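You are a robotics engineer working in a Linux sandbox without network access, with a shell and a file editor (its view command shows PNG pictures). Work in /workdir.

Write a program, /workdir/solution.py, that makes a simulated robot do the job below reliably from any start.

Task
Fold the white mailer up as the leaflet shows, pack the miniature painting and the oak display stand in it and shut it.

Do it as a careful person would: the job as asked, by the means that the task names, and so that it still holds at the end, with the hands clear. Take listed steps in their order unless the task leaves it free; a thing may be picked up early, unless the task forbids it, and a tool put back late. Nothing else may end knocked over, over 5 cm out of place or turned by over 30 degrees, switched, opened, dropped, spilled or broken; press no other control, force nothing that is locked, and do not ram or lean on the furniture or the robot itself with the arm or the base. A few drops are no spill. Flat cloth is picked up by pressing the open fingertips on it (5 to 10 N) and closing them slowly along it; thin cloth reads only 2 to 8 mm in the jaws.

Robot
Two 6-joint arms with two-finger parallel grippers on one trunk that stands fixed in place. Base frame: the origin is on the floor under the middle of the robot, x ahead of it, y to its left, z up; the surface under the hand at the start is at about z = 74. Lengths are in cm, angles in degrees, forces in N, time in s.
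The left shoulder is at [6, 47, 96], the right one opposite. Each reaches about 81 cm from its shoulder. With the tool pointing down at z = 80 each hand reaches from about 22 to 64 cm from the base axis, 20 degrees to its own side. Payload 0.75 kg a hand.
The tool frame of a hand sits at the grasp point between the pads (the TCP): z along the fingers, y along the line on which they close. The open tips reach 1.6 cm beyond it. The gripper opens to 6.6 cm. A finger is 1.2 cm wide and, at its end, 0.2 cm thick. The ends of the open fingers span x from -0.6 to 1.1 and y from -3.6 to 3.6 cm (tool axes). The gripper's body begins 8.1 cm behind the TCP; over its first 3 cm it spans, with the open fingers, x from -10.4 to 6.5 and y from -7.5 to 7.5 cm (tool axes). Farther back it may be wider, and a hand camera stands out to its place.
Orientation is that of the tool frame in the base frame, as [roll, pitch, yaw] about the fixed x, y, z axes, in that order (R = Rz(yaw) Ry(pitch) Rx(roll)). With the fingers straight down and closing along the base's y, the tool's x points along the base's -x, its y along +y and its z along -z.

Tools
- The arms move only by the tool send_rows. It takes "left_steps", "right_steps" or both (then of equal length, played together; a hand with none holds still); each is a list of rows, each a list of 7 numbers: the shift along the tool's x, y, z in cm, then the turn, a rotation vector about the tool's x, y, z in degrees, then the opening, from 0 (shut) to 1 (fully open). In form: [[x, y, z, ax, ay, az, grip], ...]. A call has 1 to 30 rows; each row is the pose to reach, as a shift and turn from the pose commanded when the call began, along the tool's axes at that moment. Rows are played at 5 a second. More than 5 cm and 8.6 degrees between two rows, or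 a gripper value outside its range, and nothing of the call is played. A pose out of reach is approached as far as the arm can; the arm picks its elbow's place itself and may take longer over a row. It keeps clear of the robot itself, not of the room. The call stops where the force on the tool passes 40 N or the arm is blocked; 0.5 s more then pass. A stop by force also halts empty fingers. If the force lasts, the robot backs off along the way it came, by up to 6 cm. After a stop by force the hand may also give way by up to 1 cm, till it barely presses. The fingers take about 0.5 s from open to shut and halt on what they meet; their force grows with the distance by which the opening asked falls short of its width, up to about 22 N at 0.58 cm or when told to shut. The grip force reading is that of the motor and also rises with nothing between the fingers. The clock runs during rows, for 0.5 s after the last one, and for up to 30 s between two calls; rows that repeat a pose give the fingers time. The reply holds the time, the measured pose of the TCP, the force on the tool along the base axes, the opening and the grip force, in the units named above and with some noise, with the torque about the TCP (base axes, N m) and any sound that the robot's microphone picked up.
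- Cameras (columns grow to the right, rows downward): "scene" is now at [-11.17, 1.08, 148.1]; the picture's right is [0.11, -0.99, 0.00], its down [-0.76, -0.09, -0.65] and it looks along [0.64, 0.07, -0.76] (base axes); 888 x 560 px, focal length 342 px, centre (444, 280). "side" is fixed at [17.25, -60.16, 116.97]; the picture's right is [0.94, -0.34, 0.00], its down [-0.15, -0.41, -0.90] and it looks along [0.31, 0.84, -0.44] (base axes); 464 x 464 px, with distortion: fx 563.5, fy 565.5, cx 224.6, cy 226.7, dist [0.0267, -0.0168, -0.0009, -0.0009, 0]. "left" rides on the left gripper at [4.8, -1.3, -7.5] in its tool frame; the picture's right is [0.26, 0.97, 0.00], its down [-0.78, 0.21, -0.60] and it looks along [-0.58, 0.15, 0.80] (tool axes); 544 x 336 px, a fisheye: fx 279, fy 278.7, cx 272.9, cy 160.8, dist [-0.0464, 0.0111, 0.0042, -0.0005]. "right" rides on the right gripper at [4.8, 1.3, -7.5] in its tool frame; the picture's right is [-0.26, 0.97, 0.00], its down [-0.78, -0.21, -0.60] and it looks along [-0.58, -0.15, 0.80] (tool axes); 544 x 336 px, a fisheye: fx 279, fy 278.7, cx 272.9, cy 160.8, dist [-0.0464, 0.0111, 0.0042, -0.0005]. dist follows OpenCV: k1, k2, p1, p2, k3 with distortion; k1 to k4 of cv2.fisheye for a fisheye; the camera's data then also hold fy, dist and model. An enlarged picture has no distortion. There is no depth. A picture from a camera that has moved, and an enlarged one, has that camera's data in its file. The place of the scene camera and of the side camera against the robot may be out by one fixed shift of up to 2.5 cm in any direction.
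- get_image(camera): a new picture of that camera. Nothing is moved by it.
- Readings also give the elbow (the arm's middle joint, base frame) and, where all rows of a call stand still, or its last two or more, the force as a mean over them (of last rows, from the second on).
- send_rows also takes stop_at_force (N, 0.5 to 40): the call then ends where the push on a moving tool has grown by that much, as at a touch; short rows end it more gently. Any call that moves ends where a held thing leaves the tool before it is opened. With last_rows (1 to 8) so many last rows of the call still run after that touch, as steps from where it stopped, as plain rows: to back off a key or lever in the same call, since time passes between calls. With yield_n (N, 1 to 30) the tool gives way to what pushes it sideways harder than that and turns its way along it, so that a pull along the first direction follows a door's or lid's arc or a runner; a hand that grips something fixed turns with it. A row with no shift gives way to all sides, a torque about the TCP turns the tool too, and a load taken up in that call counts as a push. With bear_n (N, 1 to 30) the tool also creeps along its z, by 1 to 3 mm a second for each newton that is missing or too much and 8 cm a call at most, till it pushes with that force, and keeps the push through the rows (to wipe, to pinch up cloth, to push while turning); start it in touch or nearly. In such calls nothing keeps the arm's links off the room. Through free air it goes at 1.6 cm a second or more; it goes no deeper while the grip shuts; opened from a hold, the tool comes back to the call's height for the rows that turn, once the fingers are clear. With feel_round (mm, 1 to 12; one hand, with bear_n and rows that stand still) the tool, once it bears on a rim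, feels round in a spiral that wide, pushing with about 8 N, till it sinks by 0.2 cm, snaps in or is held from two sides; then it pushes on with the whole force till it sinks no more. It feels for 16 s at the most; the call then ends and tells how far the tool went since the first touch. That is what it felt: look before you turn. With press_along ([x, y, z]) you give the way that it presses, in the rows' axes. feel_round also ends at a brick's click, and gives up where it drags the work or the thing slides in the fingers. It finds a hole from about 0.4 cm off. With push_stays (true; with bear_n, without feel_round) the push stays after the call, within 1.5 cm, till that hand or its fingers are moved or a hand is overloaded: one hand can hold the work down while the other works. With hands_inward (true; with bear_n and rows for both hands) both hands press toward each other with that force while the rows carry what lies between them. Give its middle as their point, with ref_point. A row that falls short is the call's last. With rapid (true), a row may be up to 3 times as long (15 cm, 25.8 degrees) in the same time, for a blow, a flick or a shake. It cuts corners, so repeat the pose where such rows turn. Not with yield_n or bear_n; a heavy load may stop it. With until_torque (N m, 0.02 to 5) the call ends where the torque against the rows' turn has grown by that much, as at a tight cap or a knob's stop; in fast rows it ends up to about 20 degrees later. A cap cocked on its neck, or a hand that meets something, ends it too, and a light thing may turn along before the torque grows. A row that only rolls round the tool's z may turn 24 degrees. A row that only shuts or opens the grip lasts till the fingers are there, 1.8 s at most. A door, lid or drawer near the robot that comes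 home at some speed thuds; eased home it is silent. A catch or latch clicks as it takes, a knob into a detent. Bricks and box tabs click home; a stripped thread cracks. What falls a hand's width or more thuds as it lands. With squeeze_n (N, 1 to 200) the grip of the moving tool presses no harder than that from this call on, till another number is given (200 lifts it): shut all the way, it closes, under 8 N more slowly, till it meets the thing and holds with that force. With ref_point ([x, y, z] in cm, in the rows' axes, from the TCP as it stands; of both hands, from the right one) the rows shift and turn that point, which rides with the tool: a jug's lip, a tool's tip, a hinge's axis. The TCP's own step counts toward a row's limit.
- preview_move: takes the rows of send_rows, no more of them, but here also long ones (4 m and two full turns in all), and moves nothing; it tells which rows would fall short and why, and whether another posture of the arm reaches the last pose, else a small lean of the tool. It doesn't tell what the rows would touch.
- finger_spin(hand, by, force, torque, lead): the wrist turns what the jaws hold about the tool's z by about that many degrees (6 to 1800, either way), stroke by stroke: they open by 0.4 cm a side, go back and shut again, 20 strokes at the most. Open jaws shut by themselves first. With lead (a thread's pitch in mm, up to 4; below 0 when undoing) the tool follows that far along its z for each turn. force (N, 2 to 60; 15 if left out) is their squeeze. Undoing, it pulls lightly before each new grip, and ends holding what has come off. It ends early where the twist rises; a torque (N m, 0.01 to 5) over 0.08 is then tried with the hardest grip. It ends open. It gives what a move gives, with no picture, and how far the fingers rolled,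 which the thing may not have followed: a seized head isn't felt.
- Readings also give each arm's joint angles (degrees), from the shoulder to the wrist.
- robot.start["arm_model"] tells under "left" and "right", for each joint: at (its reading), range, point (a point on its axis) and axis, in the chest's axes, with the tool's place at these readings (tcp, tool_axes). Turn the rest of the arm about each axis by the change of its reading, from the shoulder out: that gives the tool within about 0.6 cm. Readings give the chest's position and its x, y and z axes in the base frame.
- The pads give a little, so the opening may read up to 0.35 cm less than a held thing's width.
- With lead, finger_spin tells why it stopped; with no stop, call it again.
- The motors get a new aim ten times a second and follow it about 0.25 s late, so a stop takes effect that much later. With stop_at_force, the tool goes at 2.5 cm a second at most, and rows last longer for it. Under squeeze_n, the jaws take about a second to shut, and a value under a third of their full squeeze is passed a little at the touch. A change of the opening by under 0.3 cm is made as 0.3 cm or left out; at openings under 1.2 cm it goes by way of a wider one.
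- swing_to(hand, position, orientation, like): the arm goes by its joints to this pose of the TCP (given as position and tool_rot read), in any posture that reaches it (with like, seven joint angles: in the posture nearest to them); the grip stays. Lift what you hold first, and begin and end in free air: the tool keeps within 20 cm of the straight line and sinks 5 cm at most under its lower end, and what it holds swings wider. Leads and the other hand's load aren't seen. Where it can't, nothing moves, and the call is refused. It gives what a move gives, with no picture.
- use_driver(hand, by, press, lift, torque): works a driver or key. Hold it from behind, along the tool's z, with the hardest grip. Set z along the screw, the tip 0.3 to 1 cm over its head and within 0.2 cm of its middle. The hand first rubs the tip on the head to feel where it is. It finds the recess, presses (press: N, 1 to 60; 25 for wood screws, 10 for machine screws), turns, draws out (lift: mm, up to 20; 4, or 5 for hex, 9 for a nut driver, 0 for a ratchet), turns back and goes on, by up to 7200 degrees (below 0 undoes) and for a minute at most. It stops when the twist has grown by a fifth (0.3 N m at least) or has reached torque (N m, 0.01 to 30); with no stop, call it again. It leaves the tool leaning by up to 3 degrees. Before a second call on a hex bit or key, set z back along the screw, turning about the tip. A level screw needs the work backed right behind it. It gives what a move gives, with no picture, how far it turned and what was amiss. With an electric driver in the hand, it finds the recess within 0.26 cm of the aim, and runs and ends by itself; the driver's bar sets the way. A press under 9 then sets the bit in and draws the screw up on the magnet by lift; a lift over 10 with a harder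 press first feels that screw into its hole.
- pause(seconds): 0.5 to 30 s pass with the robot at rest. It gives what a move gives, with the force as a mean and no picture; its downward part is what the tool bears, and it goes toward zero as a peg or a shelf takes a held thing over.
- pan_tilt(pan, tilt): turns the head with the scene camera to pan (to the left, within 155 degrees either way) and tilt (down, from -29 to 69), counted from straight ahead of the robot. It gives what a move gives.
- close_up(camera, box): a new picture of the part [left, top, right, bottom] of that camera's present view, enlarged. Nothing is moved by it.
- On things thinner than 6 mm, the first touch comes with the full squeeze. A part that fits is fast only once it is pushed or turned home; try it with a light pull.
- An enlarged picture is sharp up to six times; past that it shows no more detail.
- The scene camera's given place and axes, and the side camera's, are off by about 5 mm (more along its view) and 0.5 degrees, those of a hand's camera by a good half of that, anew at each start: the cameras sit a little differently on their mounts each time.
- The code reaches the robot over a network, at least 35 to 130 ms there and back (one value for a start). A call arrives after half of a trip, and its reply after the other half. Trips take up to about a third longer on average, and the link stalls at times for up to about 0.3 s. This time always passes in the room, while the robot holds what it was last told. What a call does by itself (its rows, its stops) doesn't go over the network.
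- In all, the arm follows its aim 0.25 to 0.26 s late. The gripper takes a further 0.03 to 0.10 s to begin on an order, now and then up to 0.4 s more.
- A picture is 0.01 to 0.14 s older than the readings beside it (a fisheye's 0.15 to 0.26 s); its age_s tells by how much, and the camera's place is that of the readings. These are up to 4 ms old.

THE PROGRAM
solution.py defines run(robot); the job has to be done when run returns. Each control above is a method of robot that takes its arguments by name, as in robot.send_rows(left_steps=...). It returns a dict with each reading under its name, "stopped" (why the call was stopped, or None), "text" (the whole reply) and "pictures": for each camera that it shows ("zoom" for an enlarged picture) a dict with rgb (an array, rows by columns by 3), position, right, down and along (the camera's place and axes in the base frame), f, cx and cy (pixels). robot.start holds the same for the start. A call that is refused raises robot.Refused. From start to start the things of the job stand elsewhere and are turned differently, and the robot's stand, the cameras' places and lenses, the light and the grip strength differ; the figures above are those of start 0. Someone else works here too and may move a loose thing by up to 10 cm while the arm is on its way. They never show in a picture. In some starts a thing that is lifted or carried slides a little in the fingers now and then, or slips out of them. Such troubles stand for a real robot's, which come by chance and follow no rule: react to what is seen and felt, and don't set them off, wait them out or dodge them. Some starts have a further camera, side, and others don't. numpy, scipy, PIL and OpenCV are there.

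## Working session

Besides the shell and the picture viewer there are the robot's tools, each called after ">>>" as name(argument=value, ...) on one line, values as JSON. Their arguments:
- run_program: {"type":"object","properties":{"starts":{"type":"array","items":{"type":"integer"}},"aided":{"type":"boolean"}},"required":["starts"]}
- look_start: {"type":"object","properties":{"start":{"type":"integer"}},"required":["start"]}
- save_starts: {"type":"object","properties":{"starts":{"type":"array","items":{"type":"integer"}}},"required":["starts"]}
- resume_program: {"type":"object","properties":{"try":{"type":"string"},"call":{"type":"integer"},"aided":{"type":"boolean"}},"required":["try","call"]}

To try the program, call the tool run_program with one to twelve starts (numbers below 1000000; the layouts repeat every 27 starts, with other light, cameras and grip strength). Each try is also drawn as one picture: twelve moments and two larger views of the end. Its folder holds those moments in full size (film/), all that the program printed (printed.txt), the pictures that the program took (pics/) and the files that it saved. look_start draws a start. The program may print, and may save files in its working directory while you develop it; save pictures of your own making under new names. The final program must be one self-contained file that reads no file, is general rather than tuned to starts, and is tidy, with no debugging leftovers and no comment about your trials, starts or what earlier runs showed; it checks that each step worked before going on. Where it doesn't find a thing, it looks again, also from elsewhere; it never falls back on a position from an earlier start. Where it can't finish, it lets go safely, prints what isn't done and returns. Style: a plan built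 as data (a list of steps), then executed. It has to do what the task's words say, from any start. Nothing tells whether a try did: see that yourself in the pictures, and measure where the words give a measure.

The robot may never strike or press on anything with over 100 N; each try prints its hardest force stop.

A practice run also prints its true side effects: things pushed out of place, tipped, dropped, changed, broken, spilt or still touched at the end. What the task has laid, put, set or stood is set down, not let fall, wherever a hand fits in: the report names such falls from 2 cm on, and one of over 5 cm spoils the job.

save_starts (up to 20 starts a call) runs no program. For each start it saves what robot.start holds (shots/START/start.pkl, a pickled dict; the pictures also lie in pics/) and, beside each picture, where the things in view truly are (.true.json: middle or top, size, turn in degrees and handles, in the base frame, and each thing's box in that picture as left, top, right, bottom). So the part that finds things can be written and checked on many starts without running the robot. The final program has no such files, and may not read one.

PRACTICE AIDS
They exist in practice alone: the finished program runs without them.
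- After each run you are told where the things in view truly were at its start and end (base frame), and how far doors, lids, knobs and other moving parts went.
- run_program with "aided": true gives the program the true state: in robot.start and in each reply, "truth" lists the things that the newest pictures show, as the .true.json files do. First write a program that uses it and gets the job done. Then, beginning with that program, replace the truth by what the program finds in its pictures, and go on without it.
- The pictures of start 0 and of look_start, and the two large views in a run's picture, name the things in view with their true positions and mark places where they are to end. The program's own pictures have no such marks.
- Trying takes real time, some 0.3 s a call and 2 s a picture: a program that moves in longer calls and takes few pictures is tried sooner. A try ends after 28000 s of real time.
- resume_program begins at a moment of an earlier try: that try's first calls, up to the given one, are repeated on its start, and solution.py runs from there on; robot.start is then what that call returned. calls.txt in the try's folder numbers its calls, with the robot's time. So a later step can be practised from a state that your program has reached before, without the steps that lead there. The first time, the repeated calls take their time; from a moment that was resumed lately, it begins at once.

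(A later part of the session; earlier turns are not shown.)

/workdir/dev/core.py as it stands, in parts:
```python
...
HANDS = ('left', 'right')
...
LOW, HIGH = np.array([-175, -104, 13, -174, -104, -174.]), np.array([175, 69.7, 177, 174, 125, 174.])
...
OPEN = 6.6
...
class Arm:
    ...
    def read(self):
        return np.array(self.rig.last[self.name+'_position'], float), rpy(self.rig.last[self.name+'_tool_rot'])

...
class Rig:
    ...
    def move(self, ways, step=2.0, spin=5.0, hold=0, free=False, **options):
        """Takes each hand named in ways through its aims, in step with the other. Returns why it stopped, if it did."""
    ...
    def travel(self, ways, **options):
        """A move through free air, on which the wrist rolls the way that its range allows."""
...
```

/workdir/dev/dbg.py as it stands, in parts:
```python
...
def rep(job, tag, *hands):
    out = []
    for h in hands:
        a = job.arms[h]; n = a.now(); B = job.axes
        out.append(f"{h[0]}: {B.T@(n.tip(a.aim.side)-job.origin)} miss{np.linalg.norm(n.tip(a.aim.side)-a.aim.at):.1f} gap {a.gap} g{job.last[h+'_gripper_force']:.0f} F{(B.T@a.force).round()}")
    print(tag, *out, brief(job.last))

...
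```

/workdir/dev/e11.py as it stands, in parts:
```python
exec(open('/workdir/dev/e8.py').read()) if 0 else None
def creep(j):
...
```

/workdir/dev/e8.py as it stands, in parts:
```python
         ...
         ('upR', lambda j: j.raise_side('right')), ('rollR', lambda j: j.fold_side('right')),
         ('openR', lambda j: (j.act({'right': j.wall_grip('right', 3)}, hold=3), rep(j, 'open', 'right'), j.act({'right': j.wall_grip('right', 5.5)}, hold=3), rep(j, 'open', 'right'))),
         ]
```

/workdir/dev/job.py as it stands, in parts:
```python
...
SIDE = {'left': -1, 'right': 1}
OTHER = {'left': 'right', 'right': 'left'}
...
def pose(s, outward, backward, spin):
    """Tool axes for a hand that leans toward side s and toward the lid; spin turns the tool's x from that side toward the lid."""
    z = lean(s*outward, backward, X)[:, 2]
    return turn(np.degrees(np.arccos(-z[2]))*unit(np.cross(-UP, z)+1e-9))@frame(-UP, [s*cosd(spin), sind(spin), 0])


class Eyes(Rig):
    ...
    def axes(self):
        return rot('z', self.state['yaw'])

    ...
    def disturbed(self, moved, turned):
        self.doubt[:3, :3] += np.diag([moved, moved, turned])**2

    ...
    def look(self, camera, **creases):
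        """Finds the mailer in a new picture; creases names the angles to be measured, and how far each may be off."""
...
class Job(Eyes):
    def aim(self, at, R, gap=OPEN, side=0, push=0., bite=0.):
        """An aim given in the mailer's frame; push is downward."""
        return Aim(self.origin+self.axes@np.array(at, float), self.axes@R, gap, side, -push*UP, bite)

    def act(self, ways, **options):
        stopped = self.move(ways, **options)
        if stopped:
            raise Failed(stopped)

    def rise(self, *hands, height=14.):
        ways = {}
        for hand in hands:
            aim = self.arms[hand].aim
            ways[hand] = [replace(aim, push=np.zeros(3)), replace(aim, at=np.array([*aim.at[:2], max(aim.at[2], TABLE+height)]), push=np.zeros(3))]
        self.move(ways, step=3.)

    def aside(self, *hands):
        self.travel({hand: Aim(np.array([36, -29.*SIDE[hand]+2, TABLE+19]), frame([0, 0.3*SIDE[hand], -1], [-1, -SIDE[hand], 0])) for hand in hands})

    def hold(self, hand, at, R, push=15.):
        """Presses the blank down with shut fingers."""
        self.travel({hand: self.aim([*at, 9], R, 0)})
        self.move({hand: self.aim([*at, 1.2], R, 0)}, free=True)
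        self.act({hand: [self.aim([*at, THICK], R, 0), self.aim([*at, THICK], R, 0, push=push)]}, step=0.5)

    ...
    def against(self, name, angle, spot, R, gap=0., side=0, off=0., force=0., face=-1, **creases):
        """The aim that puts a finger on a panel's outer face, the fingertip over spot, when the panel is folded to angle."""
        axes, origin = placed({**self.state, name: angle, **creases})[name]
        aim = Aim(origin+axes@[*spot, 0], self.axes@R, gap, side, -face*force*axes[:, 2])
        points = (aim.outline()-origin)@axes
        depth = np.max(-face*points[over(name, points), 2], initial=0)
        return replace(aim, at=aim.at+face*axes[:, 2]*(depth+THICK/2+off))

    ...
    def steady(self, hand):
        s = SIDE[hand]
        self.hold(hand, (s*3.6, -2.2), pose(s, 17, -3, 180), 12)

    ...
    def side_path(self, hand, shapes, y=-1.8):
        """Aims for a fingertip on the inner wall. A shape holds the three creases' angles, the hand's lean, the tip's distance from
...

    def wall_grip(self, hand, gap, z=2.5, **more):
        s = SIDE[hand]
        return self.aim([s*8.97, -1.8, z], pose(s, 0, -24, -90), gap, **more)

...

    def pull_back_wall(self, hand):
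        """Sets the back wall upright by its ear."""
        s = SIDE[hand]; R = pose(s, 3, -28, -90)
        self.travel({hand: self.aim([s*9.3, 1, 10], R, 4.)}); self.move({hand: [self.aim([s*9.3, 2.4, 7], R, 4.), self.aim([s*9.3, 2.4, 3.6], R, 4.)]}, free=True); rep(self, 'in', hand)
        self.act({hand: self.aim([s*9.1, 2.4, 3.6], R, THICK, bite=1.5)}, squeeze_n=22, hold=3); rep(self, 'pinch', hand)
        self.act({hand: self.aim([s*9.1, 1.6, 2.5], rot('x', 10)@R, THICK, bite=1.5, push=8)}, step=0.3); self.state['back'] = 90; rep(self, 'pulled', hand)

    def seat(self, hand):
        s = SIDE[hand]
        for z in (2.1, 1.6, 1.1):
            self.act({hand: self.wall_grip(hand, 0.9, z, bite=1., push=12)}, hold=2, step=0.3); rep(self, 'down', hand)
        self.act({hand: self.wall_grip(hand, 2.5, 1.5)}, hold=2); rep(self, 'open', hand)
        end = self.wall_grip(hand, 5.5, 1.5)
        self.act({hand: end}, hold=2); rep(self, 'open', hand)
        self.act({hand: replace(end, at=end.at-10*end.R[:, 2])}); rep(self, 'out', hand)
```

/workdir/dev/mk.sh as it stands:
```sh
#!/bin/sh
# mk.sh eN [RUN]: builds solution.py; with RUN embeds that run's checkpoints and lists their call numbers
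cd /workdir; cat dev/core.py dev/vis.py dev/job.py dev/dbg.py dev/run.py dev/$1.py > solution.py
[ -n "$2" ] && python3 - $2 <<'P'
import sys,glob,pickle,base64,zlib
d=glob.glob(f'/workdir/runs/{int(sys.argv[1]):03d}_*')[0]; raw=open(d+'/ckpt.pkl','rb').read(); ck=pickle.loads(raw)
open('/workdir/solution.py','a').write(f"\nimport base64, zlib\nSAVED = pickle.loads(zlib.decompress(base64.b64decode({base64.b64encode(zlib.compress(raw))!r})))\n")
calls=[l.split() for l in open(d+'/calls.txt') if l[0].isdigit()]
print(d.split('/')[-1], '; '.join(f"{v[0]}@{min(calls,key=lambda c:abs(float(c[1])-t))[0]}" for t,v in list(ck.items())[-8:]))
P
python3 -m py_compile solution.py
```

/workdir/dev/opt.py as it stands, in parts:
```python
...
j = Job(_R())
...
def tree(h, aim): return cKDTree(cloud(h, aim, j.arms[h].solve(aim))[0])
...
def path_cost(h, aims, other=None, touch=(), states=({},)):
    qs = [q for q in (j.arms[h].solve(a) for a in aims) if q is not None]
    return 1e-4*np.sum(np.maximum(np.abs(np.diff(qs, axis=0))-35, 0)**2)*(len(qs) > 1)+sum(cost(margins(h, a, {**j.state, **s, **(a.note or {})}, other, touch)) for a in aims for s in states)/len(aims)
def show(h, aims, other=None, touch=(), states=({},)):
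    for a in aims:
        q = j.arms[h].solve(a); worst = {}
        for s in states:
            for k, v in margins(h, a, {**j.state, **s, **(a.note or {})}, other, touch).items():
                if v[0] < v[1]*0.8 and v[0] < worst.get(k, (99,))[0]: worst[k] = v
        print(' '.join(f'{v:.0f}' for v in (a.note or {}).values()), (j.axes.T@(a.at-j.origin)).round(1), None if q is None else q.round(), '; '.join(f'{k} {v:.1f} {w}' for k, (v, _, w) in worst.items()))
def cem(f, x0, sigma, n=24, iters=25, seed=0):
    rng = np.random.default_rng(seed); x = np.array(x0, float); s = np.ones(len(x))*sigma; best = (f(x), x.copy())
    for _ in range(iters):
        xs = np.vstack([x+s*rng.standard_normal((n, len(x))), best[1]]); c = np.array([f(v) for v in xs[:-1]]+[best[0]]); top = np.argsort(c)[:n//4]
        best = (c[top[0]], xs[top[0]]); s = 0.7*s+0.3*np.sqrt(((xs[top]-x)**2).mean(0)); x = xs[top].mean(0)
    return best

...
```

>>> resume_program(try="039_start4", call=227, aided=true)

```text
start 4: the program ran to its end; ended at 747 s after 76 calls; force stops 0; side effects: mailer right inner is still touched; mailer left side is still touched; mailer left inner is still touched; picture: runs/047_start4/film.png
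truly, at the start (base frame, cm): white mailer middle [36.2, 12.9, 74.1], turned -126.0 degrees; miniature painting middle [35.5, 42.6, 74.9], turned -35.0 degrees; white mailer inside top [36.5, 12.7, 74.3], turned -126.0 degrees; oak display stand middle [43.8, -13.6, 74.8], turned -30.0 degrees; white mailer right wall top middle [27.1, 0.2, 74.1], turned to 0.0 degrees (shut 90.0, open 0.0); white mailer right outer wall middle [29.0, 2.9, 74.1], turned to -0.0 degrees (shut 90.0, open 0.0); white mailer right inner wall middle [25.2, -2.4, 74.1], turned to 0.0 degrees (shut 90.0, open 0.0); white mailer right back ear middle [36.4, -1.4, 74.1], turned to 0.0 degrees (shut 90.0, open 0.0); white mailer right front ear middle [22.6, 8.5, 74.1], turned to -0.0 degrees (shut 90.0, open 0.0); white mailer right lid wing middle [44.1, -5.5, 74.1], turned to 0.0 degrees (shut 90.0, open 0.0); white mailer back wall middle [43.2, 7.9, 74.1], turned to -0.0 degrees (shut 90.0, open 0.0); white mailer front wall middle [29.2, 17.9, 74.1], turned to 0.0 degrees (shut 90.0, open 0.0); white mailer lid middle [50.1, 3.0, 74.1], turned to -0.0 degrees (shut 90.0, open 0.0); white mailer left front ear middle [36.0, 27.2, 74.1], turned to -0.0 degrees (shut 90.0, open 0.0); white mailer left inner wall middle [47.2, 28.2, 74.1], turned to 0.0 degrees (shut 90.0, open 0.0); white mailer left wall top middle [45.3, 25.6, 74.1], turned to 0.0 degrees (shut 90.0, open 0.0)
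truly, at the end (base frame, cm): white mailer middle [37.5, 4.1, 74.1], turned -86.0 degrees; miniature painting middle [35.5, 42.6, 74.9], turned -35.0 degrees; white mailer inside top [37.9, 4.1, 74.3], turned -86.0 degrees; oak display stand middle [48.0, -27.3, 74.8], turned 1.0 degrees; white mailer right front ear middle [35.0, -5.1, 77.0], turned to 89.2 degrees (shut 90.0, open 0.0); white mailer left front ear middle [33.6, 12.8, 77.0], turned to 89.8 degrees (shut 90.0, open 0.0); white mailer left inner wall middle [36.8, 12.8, 77.4], turned to 114.5 degrees (shut 90.0, open 0.0); white mailer left outer wall middle [36.8, 13.4, 77.1], turned to 90.3 degrees (shut 90.0, open 0.0); white mailer left wall top middle [36.8, 13.1, 80.2], turned to 65.3 degrees (shut 90.0, open 0.0); white mailer right inner wall middle [38.0, -2.8, 78.1], turned to 55.0 degrees (shut 90.0, open 0.0); white mailer right outer wall middle [38.2, -5.3, 77.1], turned to 87.2 degrees (shut 90.0, open 0.0); white mailer right wall top middle [38.2, -5.1, 80.1], turned to 83.6 degrees (shut 90.0, open 0.0); white mailer left back ear middle [39.9, 13.3, 77.0], turned to 89.8 degrees (shut 90.0, open 0.0); white mailer right back ear middle [41.3, -4.6, 77.0], turned to 89.3 degrees (shut 90.0, open 0.0); white mailer front wall middle [31.8, 3.7, 77.1], turned to 88.2 degrees (shut 90.0, open 0.0); white mailer left lid wing middle [42.1, 14.9, 85.6], turned to 6.9 degrees (shut 90.0, open 0.0)
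truly, parts that move: white mailer right wall top turns from 90 (shut) to 0 (open) degrees: 0 at the start, 0 to 98.6 on the way, 83.6 at the end; white mailer right outer wall turns from 90 (shut) to 0 (open) degrees: -0 at the start, -0 to 90.4 on the way, 87.2 at the end; white mailer right inner wall turns from 90 (shut) to 0 (open) degrees: 0 at the start, 0 to 71.1 on the way, 55 at the end; white mailer right back ear turns from 90 (shut) to 0 (open) degrees: 0 at the start, 0 to 92.5 on the way, 89.3 at the end; white mailer right front ear turns from 90 (shut) to 0 (open) degrees: -0 at the start, -0 to 90.1 on the way, 89.2 at the end; white mailer right lid wing turns from 90 (shut) to 0 (open) degrees: 0 at the start, 0 to 0 on the way, 0 at the end; white mailer back wall turns from 90 (shut) to 0 (open) degrees: -0 at the start, -0 to 91.5 on the way, 90.4 at the end; white mailer front wall turns from 90 (shut) to 0 (open) degrees: 0 at the start, 0 to 89.6 on the way, 88.2 at the end
1 b=90 f=88 lid=-1
== rollR
side 13 r: [ 6.47 -1.96  6.48] miss0.5 gap 4.09 g0 F[13. -8.  6.] box 37.4,4.2,-86 LbE=90 LfE=90 Lin=116 Lout=90 Ltop=64 RbE=90 RfE=90 Rin=53 Rout=90 Rtop=42 f=88
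side 16 r: [ 6.47 -1.81  4.68] miss0.2 gap 3.54 g1 F[16. -9.  7.] box 37.4,4.2,-86 LbE=90 LfE=90 Lin=116 Lout=90 Ltop=64 RbE=90 RfE=90 Rin=54 Rout=90 Rtop=70 f=88
side 19 r: [ 7.11 -1.6   3.84] miss0.2 gap 2.84 g2 F[16. -9.  7.] box 37.4,4.2,-86 LbE=90 LfE=90 Lin=116 LlidW=7 Lout=90 Ltop=64 RbE=90 RfE=90 Rin=54 Rout=90 Rtop=88 f=88
side 22 r: [ 7.67 -1.52  3.85] miss0.3 gap 2.23 g3 F[17. -9.  4.] box 37.4,4.2,-86 tilt1 LbE=90 LfE=90 Lin=116 LlidW=7 Lout=90 Ltop=64 RbE=90 RfE=90 Rin=55 Rout=90 Rtop=97 f=88
squeeze r: [ 8.96 -1.44  3.92] miss0.5 gap 1.79 g21 F[17. -8.  4.] box 37.5,4.1,-85 tilt1 LbE=90 LfE=90 Lin=115 LlidW=7 Lout=90 Ltop=64 RbE=90 RfE=90 Rin=60 Rout=90 Rtop=99 f=88
squeeze r: [ 9.03 -1.49  4.  ] miss0.3 gap 1.76 g20 F[-16.  12.  -8.] box 37.4,4.1,-86 tilt1 LbE=90 LfE=90 Lin=115 LlidW=7 Lout=90 Ltop=65 RbE=90 RfE=90 Rin=61 Rout=90 Rtop=98 f=88
squeeze r: [ 9.05 -1.55  4.14] miss0.3 gap 1.74 g19 F[  1.   0. -10.] box 37.4,4.1,-86 tilt2 LbE=90 LfE=90 Lin=115 LlidW=7 Lout=90 Ltop=65 RbE=90 RfE=89 Rin=62 Rout=89 Rtop=98 f=88
squeeze r: [ 9.05 -1.51  4.32] miss0.3 gap 1.69 g18 F[ -5.   5. -10.] box 37.4,4.1,-86 tilt2 LbE=90 LfE=90 Lin=115 LlidW=7 Lout=90 Ltop=65 RbE=90 RfE=89 Rin=65 Rout=89 Rtop=96 f=88
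down r: [ 9.2  -1.6   3.87] miss0.4 gap 1.71 g18 F[-3.  4.  8.] box 37.4,4.0,-86 tilt1 LbE=90 LfE=90 Lin=115 LlidW=7 Lout=90 Ltop=65 RbE=90 RfE=89 Rin=65 Rout=89 Rtop=96 f=88
down r: [ 9.13 -1.62  3.65] miss0.2 gap 1.69 g18 F[13. -7. 14.] box 37.4,4.0,-86 LbE=90 LfE=90 Lin=115 LlidW=7 Lout=90 Ltop=65 RbE=90 RfE=90 Rin=71 Rout=90 Rtop=91 f=88
down r: [ 9.06 -1.39  3.64] miss1.2 gap 1.71 g18 F[ 15. -10.  26.] box 37.5,4.1,-86 LbE=90 LfE=90 Lin=115 LlidW=7 Lout=90 Ltop=65 RbE=90 RfE=90 Rin=71 Rout=90 Rtop=90 f=88
   box 37.5,4.1,-86 LbE=90 LfE=90 Lin=115 LlidW=7 Lout=90 Ltop=65 RbE=90 RfE=90 Rin=71 Rout=90 Rtop=90 f=88
== openR
open r: [ 8.67 -1.62  2.84] miss0.5 gap 3.02 g0 F[ 9. -5.  3.] box 37.5,4.1,-85 LbE=90 LfE=90 Lin=115 LlidW=7 Lout=90 Ltop=65 RbE=89 RfE=89 Rin=61 Rout=88 Rtop=89 f=88
open r: [ 8.71 -1.63  2.84] miss0.5 gap 5.54 g0 F[ 5. -2.  1.] box 37.5,4.1,-85 LbE=90 LfE=90 Lin=115 LlidW=7 Lout=90 Ltop=65 RbE=89 RfE=89 Rin=55 Rout=87 Rtop=84 f=88
   box 37.5,4.1,-86 LbE=90 LfE=90 Lin=114 LlidW=7 Lout=90 Ltop=65 RbE=89 RfE=89 Rin=55 Rout=87 Rtop=84 f=88
```

```bash
cd /workdir
python3 - <<'P'
s=open('dev/job.py').read()
i=s.index("    def wall_grip(self"); k=s.index("    def pull_back_wall")
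s=s[:i]+'''    def wall_grip(self, hand, gap, z=1.5, **more):
        s = SIDE[hand]
        return self.aim([s*8.97, -1.2, z], pose(s, 0, -23, -90), gap, **more)

    def fold_side(self, hand):
        s = SIDE[hand]
        path = self.side_path(hand, [(38, 1, 24, 52, 1.5, 0, 0, 1), (65, 4, 28, 42, 1.5, 1, 0, 1), (90, 5, 30, 32, 1.5, 2, 1, 1), (91, 15, 52, 26, 1.5, 7, 4, 1), (91, 45, 55, 20, 1.8, 6, 6, 0.8),
                                     (91, 72, 58, 14, 2.4, 3, 6, 0.5), (90, 88, 58, 8, 3.5, 0, 4, 0.3), (90, 92, 62, 2, 5., 0, 2, 0.2)], y=-1.2)
        self.travel({hand: replace(path[0], at=path[0].at+self.axes@[s*2, 0, 0])})
        for a, b in zip((0, 13, 16, 19), (13, 16, 19, 22)):
            self.act({hand: path[a:b]}, step=1., squeeze_n=12); rep(self, f'side {b}', hand)
        self.state.update({f'{hand} {k}': 90 for k in ('outer', 'top', 'inner')})
        for z in (1.5, 1.7, 1.9):
            self.act({hand: replace(self.wall_grip(hand, 0.9, z, bite=1.), side=0)}, hold=3, squeeze_n=22); rep(self, 'squeeze', hand)
            if self.arms[hand].gap < 1.05:
                break
        self.act({hand: self.wall_grip(hand, 0.9, z-0.4, bite=1., push=8)}, hold=1); rep(self, 'down', hand)

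'''+s[k:]
open('dev/job.py','w').write(s)
P
sh dev/mk.sh e8 39;  python3 dev/mock.py 4 rollL 2>&1 | sed 's/[lr] [a-z]*_[a-z_]* fcard [-0-9.]* finger@[-0-9,]*;* *//g' | cut -c1-600
```

```text
039_start4 wing@97; front@124; fork@148; drag3@159; backover@176; earsR@196; earsL@217; square@227
rollL t=578: r front fcard 0.0 finger@4,-6,2; hands 0.9 @4,-6,2
pull t=588: hands 1.6 @4,-6,2
letgo t=592: l left_wing card 0.6 d405@-9,-1,1
upR t=606: l left_wing card 0.8 d405@-9,-1,1
rollR t=618: l left_wing card 0.8 d405@-9,-1,1; hands 2.2 @8,-1,2
openR t=621: l left_wing card 0.8 d405@-9,-1,1
```

>>> resume_program(try="039_start4", call=227, aided=true)

```text
start 4: the program ran to its end; ended at 738 s after 69 calls; force stops 0; side effects: mailer left side is still touched; mailer left inner is still touched; picture: runs/048_start4/film.png
truly, at the start (base frame, cm): white mailer middle [36.2, 12.9, 74.1], turned -126.0 degrees; miniature painting middle [35.5, 42.6, 74.9], turned -35.0 degrees; white mailer inside top [36.5, 12.7, 74.3], turned -126.0 degrees; oak display stand middle [43.8, -13.6, 74.8], turned -30.0 degrees; white mailer right wall top middle [27.1, 0.2, 74.1], turned to 0.0 degrees (shut 90.0, open 0.0); white mailer right outer wall middle [29.0, 2.9, 74.1], turned to -0.0 degrees (shut 90.0, open 0.0); white mailer right inner wall middle [25.2, -2.4, 74.1], turned to 0.0 degrees (shut 90.0, open 0.0); white mailer right back ear middle [36.4, -1.4, 74.1], turned to 0.0 degrees (shut 90.0, open 0.0); white mailer right front ear middle [22.6, 8.5, 74.1], turned to -0.0 degrees (shut 90.0, open 0.0); white mailer right lid wing middle [44.1, -5.5, 74.1], turned to 0.0 degrees (shut 90.0, open 0.0); white mailer back wall middle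 [43.2, 7.9, 74.1], turned to -0.0 degrees (shut 90.0, open 0.0); white mailer front wall middle [29.2, 17.9, 74.1], turned to 0.0 degrees (shut 90.0, open 0.0); white mailer lid middle [50.1, 3.0, 74.1], turned to -0.0 degrees (shut 90.0, open 0.0); white mailer left front ear middle [36.0, 27.2, 74.1], turned to -0.0 degrees (shut 90.0, open 0.0); white mailer left inner wall middle [47.2, 28.2, 74.1], turned to 0.0 degrees (shut 90.0, open 0.0); white mailer left wall top middle [45.3, 25.6, 74.1], turned to 0.0 degrees (shut 90.0, open 0.0)
truly, at the end (base frame, cm): white mailer middle [37.0, 4.8, 74.1], turned -85.0 degrees; miniature painting middle [35.5, 42.6, 74.9], turned -35.0 degrees; white mailer inside top [37.4, 4.9, 74.3], turned -85.0 degrees; white mailer right front ear middle [34.5, -4.4, 77.0], turned to 89.5 degrees (shut 90.0, open 0.0); white mailer left outer wall middle [36.2, 14.1, 77.1], turned to 90.4 degrees (shut 90.0, open 0.0); white mailer left inner wall middle [36.2, 13.5, 77.5], turned to 118.2 degrees (shut 90.0, open 0.0); white mailer left front ear middle [33.0, 13.5, 77.0], turned to 89.9 degrees (shut 90.0, open 0.0); white mailer right outer wall middle [37.8, -4.5, 77.1], turned to 89.7 degrees (shut 90.0, open 0.0); white mailer right inner wall middle [37.7, -3.8, 77.3], turned to 101.7 degrees (shut 90.0, open 0.0); white mailer right wall top middle [37.7, -4.1, 80.1], turned to 77.4 degrees (shut 90.0, open 0.0); white mailer left wall top middle [36.2, 13.8, 80.2], turned to 61.4 degrees (shut 90.0, open 0.0); white mailer left back ear middle [39.3, 14.1, 77.0], turned to 89.9 degrees (shut 90.0, open 0.0); white mailer right back ear middle [40.9, -3.9, 77.0], turned to 89.5 degrees (shut 90.0, open 0.0); white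 mailer front wall middle [31.2, 4.4, 77.1], turned to 88.3 degrees (shut 90.0, open 0.0); white mailer left lid wing middle [41.3, 15.6, 85.6], turned to 13.0 degrees (shut 90.0, open 0.0); white mailer right lid wing middle [43.5, -5.0, 85.6], turned to 0.0 degrees (shut 90.0, open 0.0)
truly, parts that move: white mailer right wall top turns from 90 (shut) to 0 (open) degrees: 0 at the start, 0 to 98.1 on the way, 77.4 at the end; white mailer right outer wall turns from 90 (shut) to 0 (open) degrees: -0 at the start, -0 to 90.4 on the way, 89.7 at the end; white mailer right inner wall turns from 90 (shut) to 0 (open) degrees: 0 at the start, 0 to 106.8 on the way, 101.7 at the end; white mailer right back ear turns from 90 (shut) to 0 (open) degrees: 0 at the start, 0 to 91.6 on the way, 89.5 at the end; white mailer right front ear turns from 90 (shut) to 0 (open) degrees: -0 at the start, -0 to 90.1 on the way, 89.5 at the end; white mailer right lid wing turns from 90 (shut) to 0 (open) degrees: 0 at the start, 0 to 0 on the way, 0 at the end; white mailer back wall turns from 90 (shut) to 0 (open) degrees: -0 at the start, -0 to 90.2 on the way, 89.8 at the end; white mailer front wall turns from 90 (shut) to 0 (open) degrees: 0 at the start, 0 to 89.5 on the way, 88.3 at the end
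3 r: [15.74 -1.74  7.41] miss0.3 gap 0.0 g17 F[ 4. -1. -2.] box 37.1,4.7,-84 LbE=90 LfE=90 Lin=118 LlidW=12 Lout=90 Ltop=62 RfE=89 Rin=50 Rout=23 Rtop=12 f=88
up 6 r: [11.69 -1.46  9.62] miss0.4 gap 0.0 g17 F[ 11. -11.   4.] box 37.0,4.8,-85 LbE=90 LfE=90 Lin=118 Lout=90 Ltop=62 RbE=87 RfE=89 Rin=49 Rout=51 Rtop=12 f=88
up 9 r: [ 6.25 -1.63  9.85] miss0.3 gap 0.0 g18 F[ 12. -10.   4.] box 37.0,4.8,-85 LbE=90 LfE=90 Lin=118 Lout=90 Ltop=62 RbE=89 RfE=89 Rin=43 Rout=86 Rtop=9 f=88
off r: [20.93 -2.2   7.53] miss0.5 gap 0.0 g18 F[-8. 12. -8.] box 37.0,4.8,-85 LbE=90 LfE=90 Lin=118 LlidW=13 Lout=90 Ltop=62 Rin=25 Rout=40 Rtop=1 b=90 f=88
   box 37.0,4.8,-85 LbE=90 LfE=90 Lin=118 LlidW=13 Lout=90 Ltop=62 Rin=25 Rout=40 Rtop=1 b=90 f=88
== rollR
side 13 r: [ 6.5  -1.28  6.36] miss0.4 gap 4.13 g0 F[13. -8.  5.] box 36.9,4.8,-85 LbE=90 LfE=90 Lin=118 Lout=90 Ltop=62 RbE=90 RfE=90 Rin=50 Rout=90 Rtop=50 f=88
side 16 r: [ 6.38 -1.41  4.4 ] miss0.6 gap 3.6 g0 F[14. -8.  5.] box 36.9,4.8,-85 LbE=90 LfE=90 Lin=118 Lout=90 Ltop=62 RbE=89 RfE=89 Rin=50 Rout=87 Rtop=84 f=88
side 19 r: [ 6.39 -1.25  2.96] miss0.4 gap 3.32 g1 F[13. -8.  6.] box 36.9,4.8,-85 LbE=90 LfE=90 Lin=118 Lout=90 Ltop=62 RbE=89 RfE=89 Rin=50 Rout=89 Rtop=98 f=88
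side 22 r: [ 6.08 -1.14  1.77] miss0.2 gap 3.32 g0 F[14. -8.  6.] box 36.9,4.8,-85 LbE=90 LfE=90 Lin=118 Lout=90 Ltop=62 RbE=89 RfE=89 Rin=55 Rout=89 Rtop=98 b=90 f=88
squeeze r: [ 8.76 -1.23  1.87] miss0.4 gap 1.18 g11 F[-14.   8.  -7.] box 36.9,4.7,-85 LbE=90 LfE=90 Lin=118 LlidW=13 Lout=90 Ltop=62 RbE=90 RfE=90 Rin=107 Rout=90 Rtop=70 f=88
squeeze r: [ 8.85 -1.08  1.83] miss0.2 gap 0.84 g20 F[ 3. -2.  5.] box 37.0,4.8,-85 LbE=90 LfE=90 Lin=118 LlidW=13 Lout=90 Ltop=62 RbE=90 RfE=90 Rin=106 Rout=90 Rtop=74 f=88
down r: [ 8.81 -1.03  1.78] miss0.5 gap 0.85 g20 F[12. -8. 23.] box 37.0,4.8,-85 LbE=90 LfE=90 Lin=118 LlidW=13 Lout=90 Ltop=61 RbE=90 RfE=90 Rin=106 Rout=90 Rtop=75 f=88
   box 37.0,4.8,-85 LbE=90 LfE=90 Lin=118 LlidW=13 Lout=90 Ltop=61 RbE=90 RfE=90 Rin=104 Rout=90 Rtop=77 f=88
== openR
open r: [ 9.05 -0.99  1.39] miss0.3 gap 3.05 g0 F[13. -8.  4.] box 37.0,4.8,-85 LbE=90 LfE=90 Lin=118 LlidW=13 Lout=90 Ltop=61 RbE=90 RfE=90 Rin=102 Rout=90 Rtop=77 f=88
open r: [ 8.98 -1.13  1.67] miss0.2 gap 5.45 g0 F[-16.  11.  -9.] box 37.0,4.8,-85 LbE=90 LfE=90 Lin=118 LlidW=13 Lout=90 Ltop=61 RbE=90 RfE=90 Rin=102 Rout=90 Rtop=77 f=88
   box 37.0,4.8,-85 LbE=90 LfE=90 Lin=118 LlidW=13 Lout=90 Ltop=61 RbE=90 RfE=90 Rin=102 Rout=90 Rtop=77 f=88
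```

```bash
cd /workdir && grep -i "click\|sound\|  !" runs/048_start4/printed.txt
cat > tmp/t5.py <<'E'
exec(open('/workdir/dev/opt.py').read())
import sys
hand=sys.argv[1]; s=SIDE[hand]; other=OTHER[hand]; sp=int(sys.argv[2]); sp2=int(sys.argv[3])
j.state=dict(x=36.5,y=4,yaw=-90,front=90,back=90,**{f'{h} {e} ear':89 for h in HANDS for e in('front','back')},**{f'{hand} outer':90,f'{hand} top':62,f'{hand} inner':118,'left wing':13})
if hand=='left': j.state['right inner']=22
else: j.state.update({'left outer':90,'left top':90,'left inner':90})
T=[f'{hand} {k}' for k in('outer','top','inner','front ear','back ear')]
def build(x):
    y,ln,c,out,back,spin=x
    L=j.aim([s*8.97,y,1.5],pose(s,0,-ln,sp),0.9)
    R=pose(-s,out,back,spin)
    return L,[j.aim([s*9.0,c,6.4+dz],R,0) for dz in (0,1.5)]
def f(x):
    L,P=build(x)
    return path_cost(hand,[L],None,T)+path_cost(other,P,tree(hand,L),T)+2e-5*x[3]**2+max(0,x[2]-4.3)**2
b=cem(f,[-0.8,28,3,50,-20,sp2],[0.7,5,1,10,12,25],n=20,iters=14); print(sys.argv[1:],round(b[0],2),b[1].round(1))
L,P=build(b[1]); show(hand,[L],None,T); show(other,P,tree(hand,L),T)
E
for a in "-90 -90" "-90 90" "90 -90" "90 90" "-90 180" "90 180" "-90 0" "90 0"; do echo $a; done | xargs -P2 -I{} sh -c "OMP_NUM_THREADS=1 python3 tmp/t5.py left {}"
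```

```text
['left', '-90', '-90'] 0.89 [  -0.3   28.9   -2.2   22.8  -49.3 -105.8]
 [-9.  -0.3  1.5] [ 60.  32. 110. -50.  33. 102.] 
 [-9.  -2.2  6.4] [ 77.  58.  58. -59.  49. 127.] hands 0.2 finger
 [-9.  -2.2  7.9] [ 77.  56.  58. -58.  50. 126.] hands 0.2 finger
['left', '-90', '90'] 0.9 [ -0.2  30.6   1.3  22.8 -32.8 119.4]
 [-9.  -0.2  1.5] [ 60.  32. 110. -54.  33. 106.] 
 [-9.   1.3  6.4] [  69.   57.   53.  -32.   43. -122.] hands 0.2 finger
 [-9.   1.3  7.9] [  69.   55.   53.  -31.   44. -124.] hands 0.2 finger
['left', '90', '-90'] 0.92 [  -0.    26.3    1.    25.1  -37.4 -104.9]
 [-9.  -0.   1.5] [ 59.  32. 109. -45.  32. -84.] 
 [-9.   1.   6.4] [ 70.  56.  57. -40.  40. 110.] hands 0.1 cam
 [-9.   1.   7.9] [ 70.  54.  57. -39.  41. 108.] hands 0.1 finger
['left', '90', '90'] 0.89 [  0.5  24.1   2.5  27.9 -34.6  81.9]
 [-9.   0.5  1.5] [ 57.  33. 107. -39.  33. -91.] 
 [-9.   2.5  6.4] [ 67.  55.  58. -34.  35. -82.] hands 0.2 finger
 [-9.   2.5  7.9] [ 67.  54.  57. -33.  37. -83.] hands 0.2 rail
['left', '-90', '180'] 0.91 [ -0.6  27.8   0.5  27.1 -34.1 118. ]
 [-9.  -0.6  1.5] [ 59.  32. 110. -48.  33.  99.] 
 [-9.   0.5  6.4] [  69.   54.   60.  -36.   36. -115.] hands 0.2 finger
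 [-9.   0.5  7.9] [  69.   52.   60.  -35.   37. -117.] hands 0.2 finger
['left', '90', '180'] 0.92 [  0.   26.5   1.2  27.7 -50.8 169.6]
 [-9.   0.   1.5] [ 59.  32. 109. -45.  32. -84.] 
 [-9.   1.2  6.4] [  73.   58.   60.  -64.   43. -144.] hands 0.2 finger
 [-9.   1.2  7.9] [  73.   56.   60.  -63.   44. -146.] hands 0.1 finger
['left', '-90', '0'] 0.93 [ -0.6  28.7   1.1  27.5 -30.9   9.9]
 [-9.  -0.6  1.5] [ 60.  32. 110. -50.  33. 102.] 
 [-9.   1.1  6.4] [ 67.  54.  57. -28.  36. -14.] hands 0.1 finger
 [-9.   1.1  7.9] [ 67.  53.  57. -27.  38. -16.] hands 0.1 finger
['left', '90', '0'] 0.9 [  0.4  23.9  -0.7  22.1 -43.9   6.5]
 [-9.   0.4  1.5] [ 57.  32. 108. -39.  33. -91.] 
 [-9.  -0.7  6.4] [ 74.  58.  54. -50.  47.   6.] hands 0.2 cam
 [-9.  -0.7  7.9] [ 74.  57.  54. -49.  48.   5.] hands 0.2 rail
```

```bash
cd /workdir
python3 - <<'P'
s=open('dev/job.py').read()
i=s.index("    def seat(self, hand):")
s=s[:i]+'''    def leave_side(self, hand):
        s = SIDE[hand]; grip = self.wall_grip(hand, 2.5)
        self.move({hand: [replace(self.arms[hand].aim, push=np.zeros(3)), grip]}, hold=1); rep(self, 'open', hand)
        wide = replace(grip, gap=OPEN, at=grip.at+self.axes@[s*0.5, -1.3, 3])
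        self.act({hand: [wide, replace(wide, at=wide.at-7*wide.R[:, 2]+self.axes@[s*1.5, 0, 0])]}); rep(self, 'out', hand)

    def press_top(self, hand, y=1.2):
        """One finger stands behind the outer wall; the other lies on the wall's top and presses it down."""
        s = SIDE[hand]; R = pose(s, 60, -12, -90); side = int(np.sign(s*R[0, 1]))

        def behind(x, z, gap, **more):
            return self.aim([s*x, y, z], R, gap, side, **more)
        self.travel({hand: [behind(17, 9, OPEN), behind(14, 2.8, OPEN)]})
        self.act({hand: [behind(11.3, 2.7, OPEN), behind(9.6, 2.3, OPEN)]}, step=1.); rep(self, 'behind', hand)
        self.act({hand: behind(9.6, 2.3, 4.4)}, squeeze_n=22); rep(self, 'on', hand)
        for push in (8, 14, 20):
            self.act({hand: behind(9.6, 2., 4.1, bite=0.5, push=push)}, hold=1); rep(self, f'press {push}', hand)

    def push_inner(self, hand, y=-2.4):
        """Pushes the lower edge of the far side's inner wall home."""
        s = -SIDE[hand]; far = OTHER[hand]; R = pose(-s, 27, -8, 180); shape = {f'{far} outer': 90, f'{far} top': 85}
        path = [replace(self.against(f'{far} inner', angle, (s*20.3, y), R, force=force, **shape), note={**shape, f'{far} inner': angle}) for angle, force in ((30, 0), (45, 0), (60, 0), (72, 4), (84, 8), (95, 8))]
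        self.travel({hand: replace(path[0], at=path[0].at+self.axes@[-s*2, 0, 2])})
        for part in (path[:3], path[3:4], path[4:5], path[5:]):
            self.act({hand: part}, step=0.7); rep(self, 'push', hand, far)
'''
open('dev/job.py','w').write(s)
e=open('dev/e8.py').read()
i=e.index("         ('openR'")
e=e[:i]+'''         ('seatR', lambda j: (j.leave_side('right'), j.press_top('right'), off_top(j, 'right'))),
         ('outL', lambda j: (j.steady('right'), j.leave_side('left'), j.state.update({'left outer': 55, 'left top': 31, 'left inner': 70}))),
         ('seatL', lambda j: (j.press_top('left'), j.state.update({'left outer': 90, 'left top': 85, 'left inner': 60}), j.rise('right', height=3), j.push_inner('right'))),
         ('free', lambda j: (j.move({'right': replace(j.arms['right'].aim, at=j.arms['right'].aim.at+j.axes@[3, 0, 2], push=np.zeros(3))}), off_top(j, 'left'), j.rise(*HANDS), j.aside(*HANDS), j.disturbed(0.7, 3),
                             j.state.update({'left outer': 90, 'left top': 90, 'left inner': 90}), j.look('scene', front=4, back=4, lid=4))),
         ]
def off_top(j, hand):
    a = replace(j.arms[hand].aim, push=np.zeros(3), bite=0.)
    j.move({hand: [a, replace(a, gap=OPEN, at=a.at+j.axes@[SIDE[hand]*0.5, 0, 0.3]), replace(a, gap=OPEN, at=a.at+j.axes@[SIDE[hand]*6, 0, 3]), replace(a, gap=OPEN, at=a.at+j.axes@[SIDE[hand]*7, -3, 9])]}); rep(j, 'off', hand)
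'''
open('dev/e8.py','w').write(e)
P
sh dev/mk.sh e8 39;  python3 dev/mock.py 4 seatR 2>&1 | sed 's/[lr] [a-z]*_[fb][a-z_]* fcard [-0-9.]* finger@[-0-9,]*;* *//g' | cut -c1-700
```

```text
039_start4 wing@97; front@124; fork@148; drag3@159; backover@176; earsR@196; earsL@217; square@227
seatR t=634: l left_outer fcard -0.1 finger@-9,-1,1; l left_top fcard -0.1 finger@-9,-1,1; l left_inner fcard -0.1 finger@-9,-1,1; l left_wing card 0.8 d405@-9,-1,1
outL t=644: l left_outer fcard -0.1 finger@-9,-1,1; l left_top fcard -0.1 finger@-9,-1,1; l left_inner fcard -0.1 finger@-9,-1,1; l left_wing card 0.8 d405@-9,-1,2; r lid card 0.5 rail@5,-2,10; r tuck card -0.0 rail@6,-2,10; r right_wing card 0.7 rail@4,-2,0; hands 1.8 @4,-2,1
seatL t=661: l left_outer fcard -0.1 finger@-8,1,5; l left_inner fcard -0.1 finger@-9,1,4; r front fcard -0.1 finger@-7,-2,2; r front card 0.2 d405@-8,-2,2; r lid card 0.8 rail@4,-2,0; r right_wing card 0.7 rail@4,-2,0; hands 1.9 @-8,-2,2
free t=671: 
```

```bash
cd /workdir && cat > tmp/t6.py <<'E'
exec(open('/workdir/dev/opt.py').read())
import sys
sp=int(sys.argv[1])
j.state=dict(x=36.5,y=4,yaw=-90,front=89,back=90,**{f'{h} {e} ear':89 for h in HANDS for e in('front','back')},**{f'{h} {k}':90 for h in HANDS for k in('outer','top','inner')},**{'left wing':13})
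shape={'left outer':90,'left top':85}
def build(x):
    yl,bl,y,out,back,spin=x
    R=pose(-1,60,bl,-90); L=j.aim([-9.6,yl,2.],R,4.1,int(np.sign(-R[0,1])))
    R=pose(1,out,back,spin)
    return L,[replace(j.against('left inner',a,(-20.3,y),R,**shape),note={**shape,'left inner':a}) for a in (35,95)]
def f(x):
    L,P=build(x)
    return path_cost('left',[L],None,('left outer','left top','left inner'))+path_cost('right',P,tree('left',L),('left inner',))+1e-4*x[1]**2
b=cem(f,[2,-8,-2,25,-10,sp],[0.7,5,0.7,6,6,20],n=20,iters=14); print(sys.argv[1:],round(b[0],2),b[1].round(1))
L,P=build(b[1]); show('left',[L],None,('left outer','left top','left inner')); show('right',P,tree('left',L),('left inner',))
E
for a in 180 0 -90 90 135 -135; do echo $a; done | xargs -P2 -I{} sh -c "OMP_NUM_THREADS=1 python3 tmp/t6.py {}"
```

```text
['0'] 0.75 [  0.7  -8.4  -1.2  28.3 -14.5  12.7]
 [-9.6  0.7  2. ] [ 28.  37. 122. 109.  51. -71.] left back ear/f 0.4 finger; left wing 1.2 rail
90 85 35 [-4.7 -1.2  4.1] [ 62.  47.  73.   2.  29. -42.] lid 0.9 rail
90 85 95 [-8.  -1.2  1.7] [ 64.  56.  61.   1.  33. -39.] front 0.8 rail; front/f 0.4 finger; lid 0.9 rail; hands 0.6 finger
['180'] 0.54 [  0.8 -12.6  -1.5  19.8 -13.8 183.5]
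 [-9.6  0.8  2. ] [ 29.  36. 123. 113.  50. -76.] left back ear/f 0.4 finger
90 85 35 [-4.7 -1.5  4.2] [ 63.  50.  65.  -5.  41. 153.] 
90 85 95 [-8.  -1.5  1.7] [ 65.  59.  51.  -5.  46. 154.] front/f 0.3 finger; hands 0.4 finger
['-90'] 0.93 [  0.3  -7.7   0.2  15.5 -28.6 -55.7]
 [-9.6  0.3  2. ] [ 28.  37. 122. 109.  51. -71.] left back ear/f 0.4 finger
90 85 35 [-4.7  0.2  4.2] [ 68.  53.  61. -29.  44.  50.] hands 2.0 finger
90 85 95 [-6.9  0.2  1.7] [ 68.  61.  51. -28.  47.  50.] front/f 0.3 finger; left top/f 0.1 finger; hands 0.3 finger
['90'] 0.27 [  0.9 -10.5  -2.   31.4  -5.1 114.7]
 [-9.6  0.9  2. ] [ 28.  37. 122. 111.  50. -73.] left back ear/f 0.4 finger
90 85 35 [-4.7 -2.   4.1] [  59.   47.   74.   23.   31. -163.] 
90 85 95 [-8.2 -2.   1.7] [  61.   56.   62.   19.   34. -157.] hands 1.6 finger
['135'] 0.33 [  1.4 -15.6  -1.4  31.6  -9.5 111.2]
 [-9.6  1.4  2. ] [ 29.  36. 123. 115.  49. -78.] left back ear/f 0.3 finger
90 85 35 [-4.7 -1.4  4.1] [  60.   47.   75.   18.   27. -155.] 
90 85 95 [-8.3 -1.4  1.7] [  62.   55.   63.   14.   30. -149.] front 1.2 rail; hands 1.6 finger
['-135'] 0.52 [   1.   -11.9   -1.4   19.4  -14.1 -175.3]
 [-9.6  1.   2. ] [ 28.  36. 123. 112.  50. -75.] left back ear/f 0.3 finger
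90 85 35 [-4.7 -1.4  4.2] [ 63.  50.  65.  -5.  42. 152.] 
90 85 95 [-8.  -1.4  1.7] [ 65.  60.  51.  -6.  47. 153.] hands 0.5 finger
```

```bash
cd /workdir && python3 - <<'P'
s=open('dev/job.py').read()
s=s.replace("def push_inner(self, hand, y=-2.4):","def push_inner(self, hand, y=-2.1):").replace("R = pose(-s, 27, -8, 180)","R = pose(-s, 31, -5, 113)")
s=s.replace("def press_top(self, hand, y=1.2):","def press_top(self, hand, y=1.):").replace("R = pose(s, 60, -12, -90)","R = pose(s, 60, -10, -90)")
open('dev/job.py','w').write(s)
e=open('dev/e8.py').read()
e=e.replace("(j.steady('right'), j.leave_side('left')","(j.hold('right', (2.5, -2), pose(1, 18, -7, 113), 12), j.leave_side('left')")
open('dev/e8.py','w').write(e)
P
sh dev/mk.sh e8 39;  python3 dev/mock.py 4 outL 2>&1 | sed 's/[lr] [a-z]*_[fb][a-z_]* fcard [-0-9.]* finger@[-0-9,]*;* *//g' | cut -c1-700
```

```text
039_start4 wing@97; front@124; fork@148; drag3@159; backover@176; earsR@196; earsL@217; square@227
outL t=646: l left_outer fcard -0.1 finger@-9,-1,1; l left_top fcard -0.1 finger@-9,-1,1; l left_inner fcard -0.1 finger@-9,-1,1; l left_wing card 0.8 d405@-9,-1,2; r front fcard -0.1 finger@2,-2,0; r tuck card 0.0 rail@7,-2,11; r right_outer card 0.8 rail@2,-2,0; r right_top card 0.8 rail@3,-2,0; hands 0.1 @2,-2,1
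seatL t=663: l left_outer fcard -0.1 finger@-8,1,4; l left_inner fcard -0.1 finger@-8,1,4; r front fcard -0.1 finger@2,-2,0; r right_outer card 0.8 rail@2,-2,0; r right_top card 0.8 rail@3,-2,0; hands 1.9 @-8,-2,2
free t=675: 
```

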